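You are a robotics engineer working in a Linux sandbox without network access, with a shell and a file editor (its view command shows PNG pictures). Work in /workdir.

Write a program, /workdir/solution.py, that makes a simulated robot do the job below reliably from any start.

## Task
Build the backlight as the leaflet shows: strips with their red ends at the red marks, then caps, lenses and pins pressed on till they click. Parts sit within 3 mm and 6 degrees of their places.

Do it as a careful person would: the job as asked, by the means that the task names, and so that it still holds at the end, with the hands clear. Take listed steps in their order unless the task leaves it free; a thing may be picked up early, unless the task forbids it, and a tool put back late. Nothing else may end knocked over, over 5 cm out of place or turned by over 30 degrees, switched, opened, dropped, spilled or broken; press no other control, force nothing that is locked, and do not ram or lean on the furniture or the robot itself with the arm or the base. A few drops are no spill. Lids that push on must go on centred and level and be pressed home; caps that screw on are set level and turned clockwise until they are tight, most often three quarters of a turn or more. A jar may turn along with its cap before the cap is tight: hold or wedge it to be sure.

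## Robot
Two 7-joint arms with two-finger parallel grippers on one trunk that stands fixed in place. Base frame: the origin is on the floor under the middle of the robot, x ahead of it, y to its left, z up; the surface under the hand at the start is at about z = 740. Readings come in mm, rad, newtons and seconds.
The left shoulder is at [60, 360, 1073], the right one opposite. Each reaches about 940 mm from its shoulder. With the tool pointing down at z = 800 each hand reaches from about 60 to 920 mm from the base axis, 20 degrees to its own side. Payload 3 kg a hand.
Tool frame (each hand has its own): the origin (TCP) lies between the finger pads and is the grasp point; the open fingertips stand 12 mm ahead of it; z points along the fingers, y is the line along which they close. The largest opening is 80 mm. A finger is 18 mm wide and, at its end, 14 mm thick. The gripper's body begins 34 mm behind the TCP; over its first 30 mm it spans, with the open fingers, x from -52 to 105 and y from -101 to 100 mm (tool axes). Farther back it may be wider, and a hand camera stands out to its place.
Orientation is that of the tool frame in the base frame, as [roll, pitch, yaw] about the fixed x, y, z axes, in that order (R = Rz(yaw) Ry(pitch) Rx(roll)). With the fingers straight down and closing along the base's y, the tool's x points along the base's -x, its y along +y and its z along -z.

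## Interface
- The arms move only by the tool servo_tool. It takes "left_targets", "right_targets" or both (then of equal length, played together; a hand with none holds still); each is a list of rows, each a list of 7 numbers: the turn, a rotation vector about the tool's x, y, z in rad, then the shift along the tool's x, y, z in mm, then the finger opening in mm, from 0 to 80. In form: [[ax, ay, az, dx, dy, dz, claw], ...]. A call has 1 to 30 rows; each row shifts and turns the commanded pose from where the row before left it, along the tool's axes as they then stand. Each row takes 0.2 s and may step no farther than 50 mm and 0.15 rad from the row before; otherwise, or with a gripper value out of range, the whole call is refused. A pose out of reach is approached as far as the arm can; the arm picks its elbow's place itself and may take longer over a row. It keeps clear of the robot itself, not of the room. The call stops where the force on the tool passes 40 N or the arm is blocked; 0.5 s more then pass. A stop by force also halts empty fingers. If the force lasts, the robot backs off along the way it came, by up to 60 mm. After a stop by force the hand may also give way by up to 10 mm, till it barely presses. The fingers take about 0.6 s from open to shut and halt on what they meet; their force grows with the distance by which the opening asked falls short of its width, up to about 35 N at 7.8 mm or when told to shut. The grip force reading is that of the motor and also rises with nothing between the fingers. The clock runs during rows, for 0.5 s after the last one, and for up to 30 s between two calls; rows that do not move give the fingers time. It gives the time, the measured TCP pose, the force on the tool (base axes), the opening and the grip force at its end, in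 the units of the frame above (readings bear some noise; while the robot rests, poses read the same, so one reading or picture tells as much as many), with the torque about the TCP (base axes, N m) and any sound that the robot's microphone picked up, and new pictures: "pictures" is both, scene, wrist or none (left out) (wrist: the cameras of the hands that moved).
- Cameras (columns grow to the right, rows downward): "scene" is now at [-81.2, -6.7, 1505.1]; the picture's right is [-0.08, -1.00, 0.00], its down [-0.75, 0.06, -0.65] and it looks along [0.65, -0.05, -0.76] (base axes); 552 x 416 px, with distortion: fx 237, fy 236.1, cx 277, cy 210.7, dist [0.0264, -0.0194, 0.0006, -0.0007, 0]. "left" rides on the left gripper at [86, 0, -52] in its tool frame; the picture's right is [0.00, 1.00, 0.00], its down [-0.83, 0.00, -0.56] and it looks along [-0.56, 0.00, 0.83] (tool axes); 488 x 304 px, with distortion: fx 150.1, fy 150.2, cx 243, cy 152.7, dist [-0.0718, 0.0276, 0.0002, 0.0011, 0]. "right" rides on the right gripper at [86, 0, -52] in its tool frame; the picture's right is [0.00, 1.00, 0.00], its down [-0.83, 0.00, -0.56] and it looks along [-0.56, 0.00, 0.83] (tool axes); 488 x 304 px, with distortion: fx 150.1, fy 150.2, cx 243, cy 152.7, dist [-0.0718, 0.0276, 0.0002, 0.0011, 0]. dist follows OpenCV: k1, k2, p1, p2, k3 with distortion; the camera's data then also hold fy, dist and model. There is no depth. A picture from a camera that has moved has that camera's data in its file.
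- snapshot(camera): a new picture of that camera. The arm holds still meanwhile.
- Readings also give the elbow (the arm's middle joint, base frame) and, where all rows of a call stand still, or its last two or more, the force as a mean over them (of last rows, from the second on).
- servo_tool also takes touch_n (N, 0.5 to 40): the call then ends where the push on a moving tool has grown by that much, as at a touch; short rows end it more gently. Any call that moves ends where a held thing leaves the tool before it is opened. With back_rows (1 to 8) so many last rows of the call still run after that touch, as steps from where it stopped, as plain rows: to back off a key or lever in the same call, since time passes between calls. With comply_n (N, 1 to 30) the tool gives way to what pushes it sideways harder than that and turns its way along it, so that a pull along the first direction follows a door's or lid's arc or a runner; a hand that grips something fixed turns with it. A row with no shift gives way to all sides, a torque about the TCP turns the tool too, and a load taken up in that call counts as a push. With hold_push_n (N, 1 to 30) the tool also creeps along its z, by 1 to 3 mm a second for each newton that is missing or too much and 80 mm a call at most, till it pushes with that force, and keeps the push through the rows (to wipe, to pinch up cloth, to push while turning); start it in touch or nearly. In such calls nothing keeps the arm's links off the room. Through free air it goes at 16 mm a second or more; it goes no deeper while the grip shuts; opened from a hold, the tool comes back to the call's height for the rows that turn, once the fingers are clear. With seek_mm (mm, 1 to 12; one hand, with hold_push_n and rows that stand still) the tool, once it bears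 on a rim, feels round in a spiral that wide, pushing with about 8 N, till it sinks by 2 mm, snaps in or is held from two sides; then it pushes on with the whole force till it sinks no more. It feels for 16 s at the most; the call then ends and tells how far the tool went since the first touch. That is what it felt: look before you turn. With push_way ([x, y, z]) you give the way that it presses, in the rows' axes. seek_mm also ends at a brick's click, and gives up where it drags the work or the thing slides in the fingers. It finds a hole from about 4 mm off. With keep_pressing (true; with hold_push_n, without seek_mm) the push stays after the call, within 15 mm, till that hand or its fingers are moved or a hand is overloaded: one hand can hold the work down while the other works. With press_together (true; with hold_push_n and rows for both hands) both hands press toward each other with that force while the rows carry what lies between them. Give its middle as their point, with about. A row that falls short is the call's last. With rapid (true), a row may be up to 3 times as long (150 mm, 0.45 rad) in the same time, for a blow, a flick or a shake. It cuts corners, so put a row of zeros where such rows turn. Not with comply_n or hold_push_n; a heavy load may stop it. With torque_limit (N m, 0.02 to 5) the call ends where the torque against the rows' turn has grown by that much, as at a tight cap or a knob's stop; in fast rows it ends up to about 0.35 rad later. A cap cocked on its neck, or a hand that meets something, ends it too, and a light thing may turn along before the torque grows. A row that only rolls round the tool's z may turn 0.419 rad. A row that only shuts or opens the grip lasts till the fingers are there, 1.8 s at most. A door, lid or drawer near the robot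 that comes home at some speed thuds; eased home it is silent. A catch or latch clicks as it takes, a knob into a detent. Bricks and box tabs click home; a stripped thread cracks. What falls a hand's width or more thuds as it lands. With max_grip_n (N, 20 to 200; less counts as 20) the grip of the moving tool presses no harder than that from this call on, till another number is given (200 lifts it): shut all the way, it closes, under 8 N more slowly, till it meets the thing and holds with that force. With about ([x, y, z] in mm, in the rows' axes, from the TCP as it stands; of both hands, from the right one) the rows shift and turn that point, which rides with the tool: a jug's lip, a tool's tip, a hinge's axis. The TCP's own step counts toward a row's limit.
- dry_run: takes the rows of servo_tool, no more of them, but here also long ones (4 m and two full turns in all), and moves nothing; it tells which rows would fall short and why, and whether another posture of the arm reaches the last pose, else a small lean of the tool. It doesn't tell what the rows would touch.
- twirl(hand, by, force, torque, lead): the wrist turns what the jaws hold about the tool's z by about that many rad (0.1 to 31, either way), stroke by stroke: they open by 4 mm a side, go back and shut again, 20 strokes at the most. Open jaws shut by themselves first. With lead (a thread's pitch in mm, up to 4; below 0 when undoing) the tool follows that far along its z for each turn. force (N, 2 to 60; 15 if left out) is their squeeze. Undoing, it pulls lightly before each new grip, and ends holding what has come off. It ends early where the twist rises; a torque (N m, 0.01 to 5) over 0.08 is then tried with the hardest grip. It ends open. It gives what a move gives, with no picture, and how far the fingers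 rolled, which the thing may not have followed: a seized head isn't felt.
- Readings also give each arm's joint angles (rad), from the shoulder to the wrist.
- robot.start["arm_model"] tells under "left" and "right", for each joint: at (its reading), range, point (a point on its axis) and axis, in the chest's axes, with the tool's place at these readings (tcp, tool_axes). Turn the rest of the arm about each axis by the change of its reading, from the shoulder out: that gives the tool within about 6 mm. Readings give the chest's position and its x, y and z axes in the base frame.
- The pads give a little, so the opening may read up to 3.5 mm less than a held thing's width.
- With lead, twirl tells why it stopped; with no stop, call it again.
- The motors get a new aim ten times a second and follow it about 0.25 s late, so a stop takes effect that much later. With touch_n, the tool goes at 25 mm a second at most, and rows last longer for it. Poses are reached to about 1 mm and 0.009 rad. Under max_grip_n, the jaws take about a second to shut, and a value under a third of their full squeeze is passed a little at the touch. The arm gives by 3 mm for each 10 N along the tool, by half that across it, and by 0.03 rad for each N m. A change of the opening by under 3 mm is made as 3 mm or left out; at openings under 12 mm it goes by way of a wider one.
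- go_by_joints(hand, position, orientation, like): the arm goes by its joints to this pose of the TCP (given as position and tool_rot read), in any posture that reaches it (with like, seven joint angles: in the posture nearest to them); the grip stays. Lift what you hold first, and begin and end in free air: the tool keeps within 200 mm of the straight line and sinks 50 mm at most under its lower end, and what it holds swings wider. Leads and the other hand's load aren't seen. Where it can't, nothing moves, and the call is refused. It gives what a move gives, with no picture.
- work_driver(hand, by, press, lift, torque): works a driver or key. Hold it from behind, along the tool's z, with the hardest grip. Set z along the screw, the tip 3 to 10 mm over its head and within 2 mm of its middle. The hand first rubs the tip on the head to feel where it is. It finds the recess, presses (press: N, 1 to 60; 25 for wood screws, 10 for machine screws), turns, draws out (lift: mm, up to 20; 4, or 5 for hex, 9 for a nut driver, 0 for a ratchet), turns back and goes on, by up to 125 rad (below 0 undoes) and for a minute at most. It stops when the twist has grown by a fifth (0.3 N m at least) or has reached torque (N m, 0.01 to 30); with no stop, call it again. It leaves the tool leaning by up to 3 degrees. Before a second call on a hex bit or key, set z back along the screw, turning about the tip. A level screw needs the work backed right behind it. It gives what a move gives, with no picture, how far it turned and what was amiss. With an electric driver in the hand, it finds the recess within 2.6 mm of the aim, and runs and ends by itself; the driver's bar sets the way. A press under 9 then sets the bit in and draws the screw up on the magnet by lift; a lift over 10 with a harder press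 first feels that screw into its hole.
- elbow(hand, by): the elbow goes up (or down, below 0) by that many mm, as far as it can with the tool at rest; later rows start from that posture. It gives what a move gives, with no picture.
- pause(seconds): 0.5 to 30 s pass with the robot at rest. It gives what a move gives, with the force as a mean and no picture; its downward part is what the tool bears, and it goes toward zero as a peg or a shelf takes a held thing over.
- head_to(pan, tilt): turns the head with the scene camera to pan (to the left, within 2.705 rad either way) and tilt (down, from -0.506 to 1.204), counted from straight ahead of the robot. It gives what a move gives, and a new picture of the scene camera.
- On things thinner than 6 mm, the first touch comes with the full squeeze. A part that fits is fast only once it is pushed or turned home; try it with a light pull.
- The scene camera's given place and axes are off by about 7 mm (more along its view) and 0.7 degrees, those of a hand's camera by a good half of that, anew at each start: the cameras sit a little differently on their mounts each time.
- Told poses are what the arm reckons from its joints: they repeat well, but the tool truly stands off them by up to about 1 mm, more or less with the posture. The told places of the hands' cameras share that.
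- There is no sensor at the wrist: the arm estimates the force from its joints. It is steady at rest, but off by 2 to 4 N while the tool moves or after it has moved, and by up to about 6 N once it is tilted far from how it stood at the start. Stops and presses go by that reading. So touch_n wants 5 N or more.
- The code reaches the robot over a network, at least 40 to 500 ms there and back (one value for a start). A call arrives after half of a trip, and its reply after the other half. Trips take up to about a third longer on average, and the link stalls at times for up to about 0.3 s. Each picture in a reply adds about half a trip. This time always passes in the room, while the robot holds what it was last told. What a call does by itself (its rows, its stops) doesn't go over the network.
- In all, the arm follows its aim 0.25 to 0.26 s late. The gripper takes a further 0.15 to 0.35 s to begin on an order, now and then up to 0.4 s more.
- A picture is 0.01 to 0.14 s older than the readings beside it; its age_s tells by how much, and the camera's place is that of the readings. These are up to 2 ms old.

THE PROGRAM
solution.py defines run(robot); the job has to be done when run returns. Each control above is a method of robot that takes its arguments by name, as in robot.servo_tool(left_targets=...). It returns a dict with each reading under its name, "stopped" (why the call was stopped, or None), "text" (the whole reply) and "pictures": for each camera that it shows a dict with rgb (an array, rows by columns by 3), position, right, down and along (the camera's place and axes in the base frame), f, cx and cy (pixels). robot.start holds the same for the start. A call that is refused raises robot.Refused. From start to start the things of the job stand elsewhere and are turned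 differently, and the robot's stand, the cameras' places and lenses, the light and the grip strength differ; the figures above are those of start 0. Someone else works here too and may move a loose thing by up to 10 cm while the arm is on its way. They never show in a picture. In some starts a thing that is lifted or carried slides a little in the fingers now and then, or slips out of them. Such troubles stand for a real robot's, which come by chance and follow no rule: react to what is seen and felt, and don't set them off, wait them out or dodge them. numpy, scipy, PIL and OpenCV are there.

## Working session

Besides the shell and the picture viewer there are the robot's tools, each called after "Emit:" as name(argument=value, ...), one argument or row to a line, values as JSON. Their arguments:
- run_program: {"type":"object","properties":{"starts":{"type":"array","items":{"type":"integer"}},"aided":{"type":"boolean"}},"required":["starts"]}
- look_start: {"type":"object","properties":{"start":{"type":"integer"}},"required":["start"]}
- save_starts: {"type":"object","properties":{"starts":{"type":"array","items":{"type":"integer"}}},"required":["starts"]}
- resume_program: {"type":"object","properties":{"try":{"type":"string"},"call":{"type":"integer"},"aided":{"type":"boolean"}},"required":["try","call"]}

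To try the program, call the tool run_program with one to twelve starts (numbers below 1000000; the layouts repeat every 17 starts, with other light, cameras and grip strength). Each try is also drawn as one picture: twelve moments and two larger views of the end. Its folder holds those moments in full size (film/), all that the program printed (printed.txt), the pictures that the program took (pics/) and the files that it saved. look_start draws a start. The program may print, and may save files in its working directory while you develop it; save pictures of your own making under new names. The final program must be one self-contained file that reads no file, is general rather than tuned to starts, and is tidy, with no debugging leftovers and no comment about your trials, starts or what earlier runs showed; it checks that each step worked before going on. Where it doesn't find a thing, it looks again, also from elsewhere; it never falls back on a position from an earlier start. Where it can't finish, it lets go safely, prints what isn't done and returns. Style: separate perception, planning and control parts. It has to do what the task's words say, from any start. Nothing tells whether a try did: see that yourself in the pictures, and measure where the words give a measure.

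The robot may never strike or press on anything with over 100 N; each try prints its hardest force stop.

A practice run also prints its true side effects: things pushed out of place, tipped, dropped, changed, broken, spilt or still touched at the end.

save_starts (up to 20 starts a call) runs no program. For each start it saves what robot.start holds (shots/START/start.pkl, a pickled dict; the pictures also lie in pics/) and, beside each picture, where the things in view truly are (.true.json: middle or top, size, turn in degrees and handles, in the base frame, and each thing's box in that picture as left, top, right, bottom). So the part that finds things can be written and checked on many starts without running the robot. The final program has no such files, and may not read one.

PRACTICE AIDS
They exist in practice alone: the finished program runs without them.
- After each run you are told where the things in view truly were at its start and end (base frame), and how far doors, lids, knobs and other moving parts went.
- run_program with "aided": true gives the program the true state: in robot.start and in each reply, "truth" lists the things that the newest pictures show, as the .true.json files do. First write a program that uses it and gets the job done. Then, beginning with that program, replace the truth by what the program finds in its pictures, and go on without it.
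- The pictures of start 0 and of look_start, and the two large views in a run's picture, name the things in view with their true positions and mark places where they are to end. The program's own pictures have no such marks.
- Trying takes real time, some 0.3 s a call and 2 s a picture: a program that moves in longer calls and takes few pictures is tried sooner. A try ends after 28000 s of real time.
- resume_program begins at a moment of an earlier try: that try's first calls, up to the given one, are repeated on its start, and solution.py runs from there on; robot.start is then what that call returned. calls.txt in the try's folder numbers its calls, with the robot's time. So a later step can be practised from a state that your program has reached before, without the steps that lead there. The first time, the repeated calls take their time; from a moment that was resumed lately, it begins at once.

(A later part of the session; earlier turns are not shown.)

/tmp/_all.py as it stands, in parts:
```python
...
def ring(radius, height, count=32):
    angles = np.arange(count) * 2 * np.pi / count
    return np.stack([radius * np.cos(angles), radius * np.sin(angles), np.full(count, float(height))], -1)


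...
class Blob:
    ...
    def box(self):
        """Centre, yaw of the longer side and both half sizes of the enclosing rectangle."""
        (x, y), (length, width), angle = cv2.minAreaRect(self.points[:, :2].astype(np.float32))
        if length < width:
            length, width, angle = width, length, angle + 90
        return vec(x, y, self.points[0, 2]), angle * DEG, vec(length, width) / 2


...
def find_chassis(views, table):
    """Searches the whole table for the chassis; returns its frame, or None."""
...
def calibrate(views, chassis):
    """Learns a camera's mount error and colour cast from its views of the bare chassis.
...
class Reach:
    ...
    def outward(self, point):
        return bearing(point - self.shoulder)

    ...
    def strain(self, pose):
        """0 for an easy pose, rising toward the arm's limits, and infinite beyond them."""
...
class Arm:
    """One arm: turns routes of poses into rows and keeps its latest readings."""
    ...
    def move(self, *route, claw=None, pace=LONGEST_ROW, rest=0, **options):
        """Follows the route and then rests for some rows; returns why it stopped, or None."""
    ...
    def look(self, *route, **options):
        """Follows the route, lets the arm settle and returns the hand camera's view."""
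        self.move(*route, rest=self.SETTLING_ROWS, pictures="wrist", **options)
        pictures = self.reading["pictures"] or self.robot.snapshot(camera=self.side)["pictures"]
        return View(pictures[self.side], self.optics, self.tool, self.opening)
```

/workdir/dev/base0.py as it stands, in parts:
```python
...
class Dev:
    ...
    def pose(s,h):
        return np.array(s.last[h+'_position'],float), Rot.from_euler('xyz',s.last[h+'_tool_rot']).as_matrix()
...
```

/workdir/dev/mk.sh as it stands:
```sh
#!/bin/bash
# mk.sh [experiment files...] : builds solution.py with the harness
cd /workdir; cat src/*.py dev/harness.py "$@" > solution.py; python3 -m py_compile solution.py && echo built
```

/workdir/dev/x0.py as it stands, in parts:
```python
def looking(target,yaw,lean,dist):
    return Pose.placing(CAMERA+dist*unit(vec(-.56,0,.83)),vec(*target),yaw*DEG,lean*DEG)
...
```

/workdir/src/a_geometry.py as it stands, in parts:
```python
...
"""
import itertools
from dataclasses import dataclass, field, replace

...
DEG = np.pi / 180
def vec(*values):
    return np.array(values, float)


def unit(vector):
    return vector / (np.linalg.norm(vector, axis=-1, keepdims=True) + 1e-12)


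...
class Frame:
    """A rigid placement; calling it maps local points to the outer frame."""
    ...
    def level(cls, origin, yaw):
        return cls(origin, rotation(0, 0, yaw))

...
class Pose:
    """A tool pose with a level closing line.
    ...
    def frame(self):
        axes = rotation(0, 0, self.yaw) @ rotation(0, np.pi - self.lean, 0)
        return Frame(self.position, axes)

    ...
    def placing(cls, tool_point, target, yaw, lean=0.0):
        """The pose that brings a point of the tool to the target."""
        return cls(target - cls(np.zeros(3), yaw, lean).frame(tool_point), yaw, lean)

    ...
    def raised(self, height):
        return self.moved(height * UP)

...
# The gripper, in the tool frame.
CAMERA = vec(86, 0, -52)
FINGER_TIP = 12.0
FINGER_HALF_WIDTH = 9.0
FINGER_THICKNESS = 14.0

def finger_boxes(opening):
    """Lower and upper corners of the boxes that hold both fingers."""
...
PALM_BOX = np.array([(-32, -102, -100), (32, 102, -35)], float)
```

View /workdir/v/a.png

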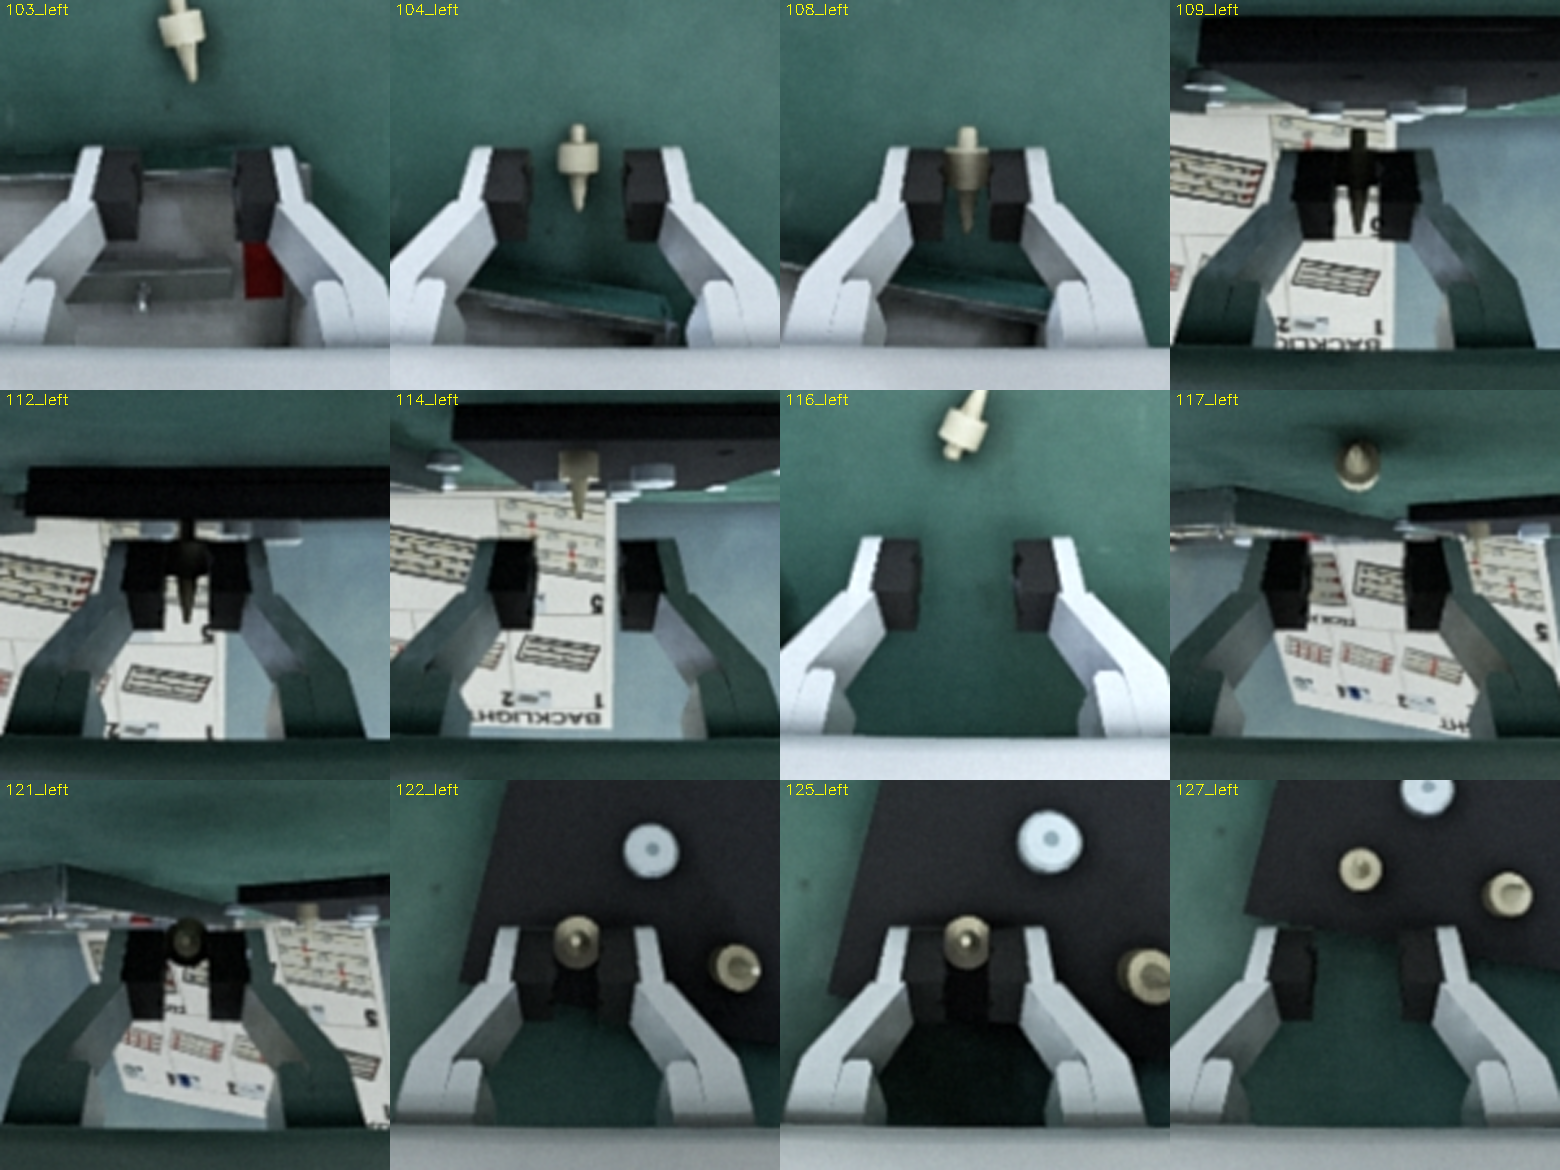

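```bash
cd /workdir && cat > src/c2_relief.py <<'E'


def skin(low, high, spacing):
    """Points on the surface of a box."""
    axes = [np.linspace(a, b, int(np.ceil((b - a) / spacing)) + 1) for a, b in zip(low, high)]
    points = np.stack(np.meshgrid(*axes), -1).reshape(-1, 3)
    return points[((points == low) | (points == high)).any(1)]


@functools.lru_cache
def finger_points(opening):
    return np.vstack([skin(low, high, 2.0 if high[2] > 0 else 4.0) for low, high in finger_boxes(opening)])


BODY_POINTS = np.vstack(
    [skin(*PALM_BOX, 7.0), skin((-51, -22, -70), (-32, 22, -41), 6.0)]
    + [np.linspace((x, -23, z), (x, 23, z), 8) for a, b in zip(CAMERA_PROFILE, CAMERA_PROFILE[1:])
       for x, z in np.linspace(a, b, 6)]
    + [ring(62, z, 24) for z in range(-100, -300, -20)])


class Relief:
    """The height of everything on the table, on a grid of 1 mm."""

    CORNER, SIZE = vec(100, -1000), (1100, 2000)
    SIDE_ROOMS = (5.0, 2.5, 1.0)

    def __init__(self, table):
        self.heights = np.full(self.SIZE[::-1], table, np.float32)
        self.widened = {}

    def add(self, points, top=None):
        """Adds the convex hull of the points, as high as the highest of them."""
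        hull = cv2.convexHull(np.round(points[:, :2] - self.CORNER).astype(np.int32))
        left, front, width, depth = cv2.boundingRect(hull)
        left, front = max(left, 0), max(front, 0)
        window = self.heights[front:front + depth, left:left + width]
        if window.size:
            solid = cv2.fillConvexPoly(np.zeros_like(window), hull - (left, front),
                                       float(points[:, 2].max() if top is None else top))
            np.maximum(window, solid, out=window)

    def add_box(self, frame, xs, ys, top):
        self.add(frame([(x, y, top) for x in xs for y in ys]))

    def under(self, points, room=0.0):
        """The greatest height within room of each point."""
        if room not in self.widened:
            self.widened[room] = cv2.dilate(self.heights, np.ones((round(2 * room) | 1,) * 2, np.uint8))
        cells = np.clip(np.round(points[..., :2] - self.CORNER).astype(int), 0, vec(*self.SIZE).astype(int) - 1)
        return self.widened[room][cells[..., 1], cells[..., 0]]

    def clears(self, points, room, headroom):
        return bool((points[:, 2] - self.under(points, room)).min() >= headroom)

    def crowding(self, pose, opening):
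        """0 where the gripper has plenty of room, more where it has less, infinite where it would touch."""
        tool = pose.frame
        if self.clears(tool(BODY_POINTS), 7.0, 2.0):
            fingers = tool(finger_points(opening))
            for penalty, room in zip((0.0, 1.5, 5.0), self.SIDE_ROOMS):
                if self.clears(fingers, room, 0.4):
                    return penalty
        return np.inf
E
python3 - <<'E'
s=open('/workdir/src/a_geometry.py').read()
s=s.replace("import itertools\n","import functools\nimport itertools\n")
s=s.replace("CAMERA = vec(86, 0, -52)\n","CAMERA = vec(86, 0, -52)\nCAMERA_GAZE = unit(vec(-0.56, 0, 0.83))\nCAMERA_PROFILE = ((32, -62), (68, -62), (88, -49), (105, -63), (105, -90))\n")
open('/workdir/src/a_geometry.py','w').write(s)
E
cat > dev/x3.py <<'E'
def experiment(rec):
    rec.verbose=False
    A={h:Arm(rec,h) for h in ('left','right')}; things={}
    def note():
        for t in rec.truth: things[(t['name'],tuple(t['centre']))]=t
    note()
    def above(x,y,hgt,yaw,lean): return Pose.placing(CAMERA,vec(x,y,740+hgt),yaw*DEG,lean*DEG)
    park=lambda a: Pose(vec(420,470*a.reach.mirror,960),0)
    V={h:[] for h in A}
    for h,a in A.items():
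        m=a.reach.mirror
        V[h]+=[a.look(above(660,400*m,280,0,-18)),a.look(above(420,400*m,280,0,-18))]; note()
    ch=find_chassis(V['left']+V['right'],740)
    rel=Relief(740.)
    for t in things.values():
        f=Frame.level((*t['centre'][:2],0),t['yaw']*DEG); sx,sy=vec(*t['size'][:2])/2
        if t['name']=='leaflet':
            for k in range(20): rel.add_box(f,(-sx,sx),(-sy+k*7,sy),740+(k+1)*13.3)
        else: rel.add_box(f,(-sx,sx),(-sy,sy),t['foot_top_z'][1])
    if ch is None:
        t=[t for t in things.values() if 'chassis' in t['name']][0]; ch=Frame.level((*t['centre'][:2],740),t['yaw']*DEG); print('no chassis')
    def best(arm,target,yaw,lean,dist):
        c=sorted([(abs(dy)/30+abs(dl)/8,dy,dl) for dy in range(-90,91,15) for dl in range(0,56,5)]); bp=(np.inf,None)
        for cost,dy,dl in c:
            if cost>bp[0]: break
            p=looking(target,yaw+dy,lean+dl,dist); cost+=arm.reach.strain(p)
            if cost<bp[0]: cost+=rel.crowding(p.raised(-10),30)
            if cost<bp[0]: bp=(cost,p)
        return bp[1]
    cal={}
    for h,a in A.items():
        c=ch.origin; phi=a.reach.outward(c)/DEG; m=a.reach.mirror
        ps=[best(a,c,phi,-20,270)]+[best(a,ch((off,0,0)),phi+dy*m,lean,d) for dy,lean,d,off in ((40,-25,170,-70),(0,0,150,-70),(-80,-25,170,-60),(-20,-25,170,40))]
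        for p in ps:
            if p: V[h].append(a.look(p)); note()
        r=calibrate(V[h],ch); cal[h]=(a.optics,r)
        print(h,r and (r.origin,r.yaw/DEG),a.optics.mount.origin,Rotation.from_matrix(a.optics.mount.axes).as_rotvec()*100,a.optics.gain)
        kinds=('lens','pin') if h=='left' else ('cap',)
        T=[t for t in things.values() if t['name'].split()[-1] in kinds]
        pick=[t for t in T if t['tilt']>5 or 'pin' in t['name']]+sorted([t for t in T if t['tilt']<=5 and 'pin' not in t['name']],key=lambda t:-t['centre'][0])[:1]
        for t in sorted(pick,key=lambda t:-t['centre'][0]):
            p=best(a,vec(*t['centre']),a.reach.outward(vec(*t['centre']))/DEG,-30,140)
            if p is None: print('no look',t); continue
            a.look(a.pose.raised(max(0,820-a.pose.position[2])),p.raised(20),p,claw=26); note()
        a.move(a.pose.raised(40),park(a),claw=80)
    _pickle.dump((cal,list(things.values())),open('cal.pkl','wb'))
    print({n:sum(t['name']==n for t in things.values()) for n in {t['name'] for t in things.values()}})
E
dev/mk.sh dev/x0.py dev/x3.py
```

```text
built
```

Emit:
run_program(
  starts=[1,14,16,2],
  aided=true,
)

```text
start 1: the program ran to its end; ended at 61 s after 20 calls; force stops 0; side effects: none; picture: runs/010_start1/film.png
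truly, at the start (base frame, mm): backlight chassis middle [501.0, -53.0, 750.0], turned 11.0 degrees; diode strip middle [673.0, -222.0, 762.0], turned 0.0 degrees; diode strip middle [673.0, -272.0, 762.0], turned 0.0 degrees; diode strip middle [673.0, -322.0, 762.0], turned 0.0 degrees; retaining cap middle [739.0, -506.0, 745.0], turned -44.0 degrees; retaining cap middle [676.0, -381.0, 757.0], turned -91.0 degrees; retaining cap middle [551.0, -495.0, 745.0], turned 125.0 degrees; retaining cap middle [499.0, -395.0, 745.0], turned -49.0 degrees; retaining cap middle [593.0, -547.0, 745.0], turned -174.0 degrees; diode lens middle [815.0, 360.0, 744.0], turned -74.0 degrees; diode lens middle [756.0, 177.0, 756.0], turned -124.0 degrees; diode lens middle [892.0, 254.0, 744.0], turned -84.0 degrees; diode lens middle [658.0, 426.0, 744.0], turned -85.0 degrees; diode lens middle [718.0, 203.0, 756.0], turned -124.0 degrees; diode lens middle [696.0, 130.0, 749.0], turned 142.0 degrees; diode lens middle [704.0, 263.0, 756.0], turned -124.0 degrees
truly, at the end (base frame, mm): backlight chassis middle [501.0, -53.0, 750.0], turned 11.0 degrees; diode strip middle [673.0, -222.0, 762.0], turned 0.0 degrees; diode strip middle [673.0, -272.0, 762.0], turned 0.0 degrees; diode strip middle [673.0, -322.0, 762.0], turned 0.0 degrees; retaining cap middle [551.0, -495.0, 745.0], turned 125.0 degrees; retaining cap middle [499.0, -395.0, 745.0], turned -49.0 degrees; diode lens middle [815.0, 360.0, 744.0], turned -74.0 degrees; diode lens middle [756.0, 177.0, 756.0], turned -124.0 degrees; diode lens middle [658.0, 426.0, 744.0], turned -85.0 degrees; diode lens middle [718.0, 203.0, 756.0], turned -124.0 degrees; diode lens middle [696.0, 130.0, 749.0], turned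 142.0 degrees; diode lens middle [704.0, 263.0, 756.0], turned -124.0 degrees; diode lens middle [680.0, 228.0, 756.0], turned -124.0 degrees; diode lens middle [657.0, 194.0, 756.0], turned -124.0 degrees; support pin middle [522.0, 281.0, 746.0], turned -145.0 degrees; support pin middle [628.0, 234.0, 760.0], turned -124.0 degrees
left (array([501.34, -52.07, 739.14]), 11.076809608657108) [ 2.92 -0.13  1.07] [ 0.1   0.19 -0.01] [1.05 0.99 0.96]
right (array([501.44, -53.08, 737.84]), 11.011771614822154) [ 1.63  1.81 -2.85] [ 0.45 -1.27 -0.16] [1. 1. 1.]
{'diode strip': 3, 'retaining cap': 6, 'cap board': 1, 'lens holder': 1, 'leaflet': 1, 'strip rest': 1, 'backlight chassis': 1, 'support pin': 2, 'diode lens': 9}
wall 172 calls 20

start 14: the program ran to its end; ended at 62 s after 22 calls; force stops 0; side effects: none; picture: runs/010_start14/film.png
truly, at the start (base frame, mm): backlight chassis middle [694.0, -2.0, 750.0], turned -170.0 degrees; diode strip middle [689.0, -201.0, 762.0], turned 0.0 degrees; diode strip middle [689.0, -251.0, 762.0], turned 0.0 degrees; diode strip middle [688.0, -301.0, 762.0], turned 0.0 degrees; retaining cap middle [504.0, -367.0, 745.0], turned -1.0 degrees; retaining cap middle [579.0, -508.0, 745.0], turned -121.0 degrees; diode lens middle [922.0, 285.0, 744.0], turned 37.0 degrees; diode lens middle [846.0, 304.0, 756.0], turned 82.0 degrees; diode lens middle [824.0, 161.0, 744.0], turned -98.0 degrees; diode lens middle [887.0, 367.0, 744.0], turned -127.0 degrees; diode lens middle [801.0, 270.0, 756.0], turned -90.0 degrees; diode lens middle [802.0, 195.0, 749.0], turned -1.0 degrees; diode lens middle [763.0, 423.0, 744.0], turned -125.0 degrees; diode lens middle [745.0, 279.0, 756.0], turned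 -33.0 degrees; diode lens middle [764.0, 214.0, 756.0], turned -138.0 degrees; support pin middle [561.0, 227.0, 746.0], turned -27.0 degrees
truly, at the end (base frame, mm): backlight chassis middle [694.0, -2.0, 750.0], turned -170.0 degrees; diode strip middle [689.0, -201.0, 762.0], turned 0.0 degrees; diode strip middle [689.0, -251.0, 762.0], turned 0.0 degrees; diode strip middle [688.0, -301.0, 762.0], turned 0.0 degrees; retaining cap middle [504.0, -367.0, 745.0], turned -1.0 degrees; diode lens middle [846.0, 304.0, 756.0], turned 82.0 degrees; diode lens middle [801.0, 270.0, 756.0], turned -90.0 degrees; diode lens middle [802.0, 195.0, 749.0], turned -1.0 degrees; diode lens middle [763.0, 423.0, 744.0], turned -125.0 degrees; diode lens middle [745.0, 279.0, 756.0], turned -33.0 degrees; diode lens middle [764.0, 214.0, 756.0], turned -138.0 degrees; support pin middle [631.0, 395.0, 746.0], turned 1.0 degrees; support pin middle [561.0, 227.0, 746.0], turned -27.0 degrees; strip rest middle [689.0, -251.0, 749.0], turned -90.0 degrees; cap board middle [768.0, -405.0, 746.0], turned -90.0 degrees
  [7] 17.9  L16 [767.7, 33.7, 821.0] F[1.6, -0.1, 0.3] op79.9/0.0 {'pictures': 'wrist'} left hand out of reach, approached as far as the arm can: row 4 (row 4: the arm is stretched; short by 2.0 mm and 0.087 rad)
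  [8] 18.7  L24 [765.3, 33.3, 821.0] F[1.9, -0.3, 0.1] op79.9/0.0 {'pictures': 'wrist'} left hand out of reach, approached as far as the arm can: row 1 (row 1: the arm is stretched; short by 3.0 mm and 0.087 rad)
left (array([694.7 ,  -1.25, 739.22]), -170.1168748830723) [ 1.03 -1.58  4.39] [-0.65 -0.9  -0.51] [1.09 0.96 0.96]
  [11] 28.5  L19 [869.3, 245.5, 820.9] F[-0.1, 0.2, 0.2] op25.9/0.1 {'pictures': 'wrist'} left hand out of reach, approached as far as the arm can: row 6 (row 6: the arm is stretched; short by 6.0 mm and 0.07 rad)
  [18] 49.6  R15 [744.7, 21.1, 818.0] F[-1.0, -0.4, 0.0] op79.9/0.1 {'pictures': 'wrist'} right hand out of reach, approached as far as the arm can: row 6 (row 6: the arm is stretched; short by 2.0 mm and 0.105 rad)
right (array([694.16,  -2.21, 739.76]), -170.10663734376098) [-0.99  0.58 -1.01] [-1.07 -0.58 -0.89] [1. 1. 1.]
  [21] 58.2  R18 [857.5, -411.4, 818.8] F[1.0, -0.3, -0.1] op25.9/0.0 {'pictures': 'wrist'} right hand out of reach, approached as far as the arm can: row 7 (row 7: the arm is stretched; short by 11.0 mm and 0.14 rad)
{'support pin': 2, 'diode strip': 3, 'lens holder': 1, 'leaflet': 1, 'retaining cap': 6, 'cap board': 1, 'strip rest': 1, 'diode lens': 9, 'backlight chassis': 1}
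wall 180 calls 22

start 16: the program ran to its end; ended at 70 s after 21 calls; force stops 0; side effects: none; picture: runs/010_start16/film.png
truly, at the start (base frame, mm): backlight chassis middle [713.0, -3.0, 750.0], turned -94.0 degrees; diode strip middle [673.0, -222.0, 762.0], turned 0.0 degrees; diode strip middle [673.0, -272.0, 762.0], turned 0.0 degrees; diode strip middle [673.0, -322.0, 762.0], turned 0.0 degrees; retaining cap middle [850.0, -303.0, 745.0], turned -18.0 degrees; retaining cap middle [826.0, -455.0, 745.0], turned 34.0 degrees; diode lens middle [676.0, 415.0, 744.0], turned -90.0 degrees; diode lens middle [859.0, 208.0, 744.0], turned -82.0 degrees; diode lens middle [821.0, 216.0, 744.0], turned -102.0 degrees; diode lens middle [741.0, 331.0, 756.0], turned -2.0 degrees; diode lens middle [701.0, 270.0, 756.0], turned -90.0 degrees; diode lens middle [699.0, 202.0, 749.0], turned 0.0 degrees; diode lens middle [607.0, 311.0, 756.0], turned 83.0 degrees; diode lens middle [655.0, 270.0, 756.0], turned -90.0 degrees; diode lens middle [655.0, 228.0, 756.0], turned -90.0 degrees; support pin middle [482.0, 277.0, 746.0], turned 91.0 degrees
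truly, at the end (base frame, mm): backlight chassis middle [713.0, -3.0, 750.0], turned -94.0 degrees; diode strip middle [673.0, -222.0, 762.0], turned 0.0 degrees; diode strip middle [673.0, -272.0, 762.0], turned 0.0 degrees; diode strip middle [673.0, -322.0, 762.0], turned 0.0 degrees; retaining cap middle [569.0, -373.0, 745.0], turned -40.0 degrees; diode lens middle [676.0, 415.0, 744.0], turned -90.0 degrees; diode lens middle [821.0, 216.0, 744.0], turned -102.0 degrees; diode lens middle [741.0, 331.0, 756.0], turned -2.0 degrees; diode lens middle [701.0, 270.0, 756.0], turned -90.0 degrees; diode lens middle [699.0, 202.0, 749.0], turned 0.0 degrees; diode lens middle [607.0, 311.0, 756.0], turned 83.0 degrees; diode lens middle [655.0, 270.0, 756.0], turned -90.0 degrees; diode lens middle [655.0, 228.0, 756.0], turned -90.0 degrees; support pin middle [482.0, 277.0, 746.0], turned 91.0 degrees; support pin middle [488.0, 180.0, 746.0], turned 157.0 degrees; cap board middle [646.0, -397.0, 746.0], turned -85.0 degrees
no chassis
left (array([712.93,  -3.32, 739.86]), -93.98224381766136) [ 1.75 -1.64  1.12] [-0.87  0.29  0.44] [1.   0.99 1.01]
  [17] 58.6  R16 [721.1, 51.4, 819.2] F[-0.4, -0.3, -2.5] op79.9/0.0 {'pictures': 'wrist'} right hand out of reach, approached as far as the arm can: row 7 (row 7: the arm is stretched; short by 3.0 mm and 0.07 rad)
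  [18] 60.7  R23 [716.9, 51.0, 820.9] F[0.1, 0.7, -2.7] op79.9/0.1 {'pictures': 'wrist'} right hand out of reach, approached as far as the arm can: row 2 (row 2: the arm is stretched; short by 2.0 mm and 0.087 rad)
  [19] 62.3  R17 [715.3, 47.1, 821.2] F[-1.4, 0.0, -2.8] op79.9/0.1 {'pictures': 'wrist'} right hand out of reach, approached as far as the arm can: row 1 (row 1: the arm is stretched; short by 2.0 mm and 0.052 rad)
right (array([713.38,  -4.  , 739.22]), -94.12286743181048) [ -1.87   2.47 -10.96] [0.11 0.33 0.01] [0.95 1.   1.05]
{'diode lens': 9, 'diode strip': 3, 'lens holder': 1, 'leaflet': 1, 'support pin': 2, 'retaining cap': 6, 'strip rest': 1, 'backlight chassis': 1, 'cap board': 1}
wall 196 calls 21

start 2: the program ran to its end; ended at 68 s after 21 calls; force stops 0; side effects: none; picture: runs/010_start2/film.png
truly, at the start (base frame, mm): backlight chassis middle [694.0, -14.0, 750.0], turned 89.0 degrees; diode strip middle [673.0, -222.0, 762.0], turned 0.0 degrees; diode strip middle [673.0, -272.0, 762.0], turned 0.0 degrees; diode strip middle [673.0, -322.0, 762.0], turned 0.0 degrees; retaining cap middle [805.0, -494.0, 745.0], turned -99.0 degrees; retaining cap middle [663.0, -364.0, 757.0], turned 111.0 degrees; retaining cap middle [681.0, -462.0, 745.0], turned 157.0 degrees; retaining cap middle [622.0, -399.0, 757.0], turned -72.0 degrees; retaining cap middle [704.0, -488.0, 745.0], turned -65.0 degrees; diode lens middle [819.0, 251.0, 744.0], turned 179.0 degrees; diode lens middle [812.0, 190.0, 744.0], turned 23.0 degrees; diode lens middle [770.0, 187.0, 744.0], turned -18.0 degrees; diode lens middle [701.0, 312.0, 756.0], turned -90.0 degrees; diode lens middle [733.0, 276.0, 756.0], turned 81.0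 degrees; diode lens middle [701.0, 228.0, 756.0], turned -90.0 degrees; diode lens middle [689.0, 358.0, 744.0], turned 71.0 degrees
truly, at the end (base frame, mm): backlight chassis middle [694.0, -14.0, 750.0], turned 89.0 degrees; diode strip middle [673.0, -222.0, 762.0], turned 0.0 degrees; diode strip middle [673.0, -272.0, 762.0], turned 0.0 degrees; diode strip middle [673.0, -322.0, 762.0], turned 0.0 degrees; retaining cap middle [622.0, -399.0, 757.0], turned -72.0 degrees; diode lens middle [819.0, 251.0, 744.0], turned 179.0 degrees; diode lens middle [701.0, 312.0, 756.0], turned -90.0 degrees; diode lens middle [733.0, 276.0, 756.0], turned 81.0 degrees; diode lens middle [701.0, 228.0, 756.0], turned -90.0 degrees; diode lens middle [689.0, 358.0, 744.0], turned 71.0 degrees; diode lens middle [655.0, 270.0, 756.0], turned -90.0 degrees; diode lens middle [655.0, 228.0, 756.0], turned -90.0 degrees; support pin middle [742.0, 398.0, 746.0], turned 33.0 degrees; support pin middle [536.0, 212.0, 746.0], turned 177.0 degrees; cap board middle [662.0, -396.0, 746.0], turned -92.0 degrees; strip rest middle [673.0, -272.0, 749.0], turned -90.0 degrees
left (array([693.28, -13.58, 738.08]), 89.0264338538447) [ 0.49  0.18 -5.59] [-1.14  0.43  0.77] [0.99 0.99 1.01]
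right (array([694.09, -14.3 , 738.65]), 88.98139607482806) [-0.46 -1.32  5.33] [-0.67  0.16  0.03] [0.99 1.01 1.  ]
{'diode strip': 3, 'retaining cap': 6, 'support pin': 2, 'cap board': 1, 'lens holder': 1, 'backlight chassis': 1, 'leaflet': 1, 'strip rest': 1, 'diode lens': 9}
wall 183 calls 21
```

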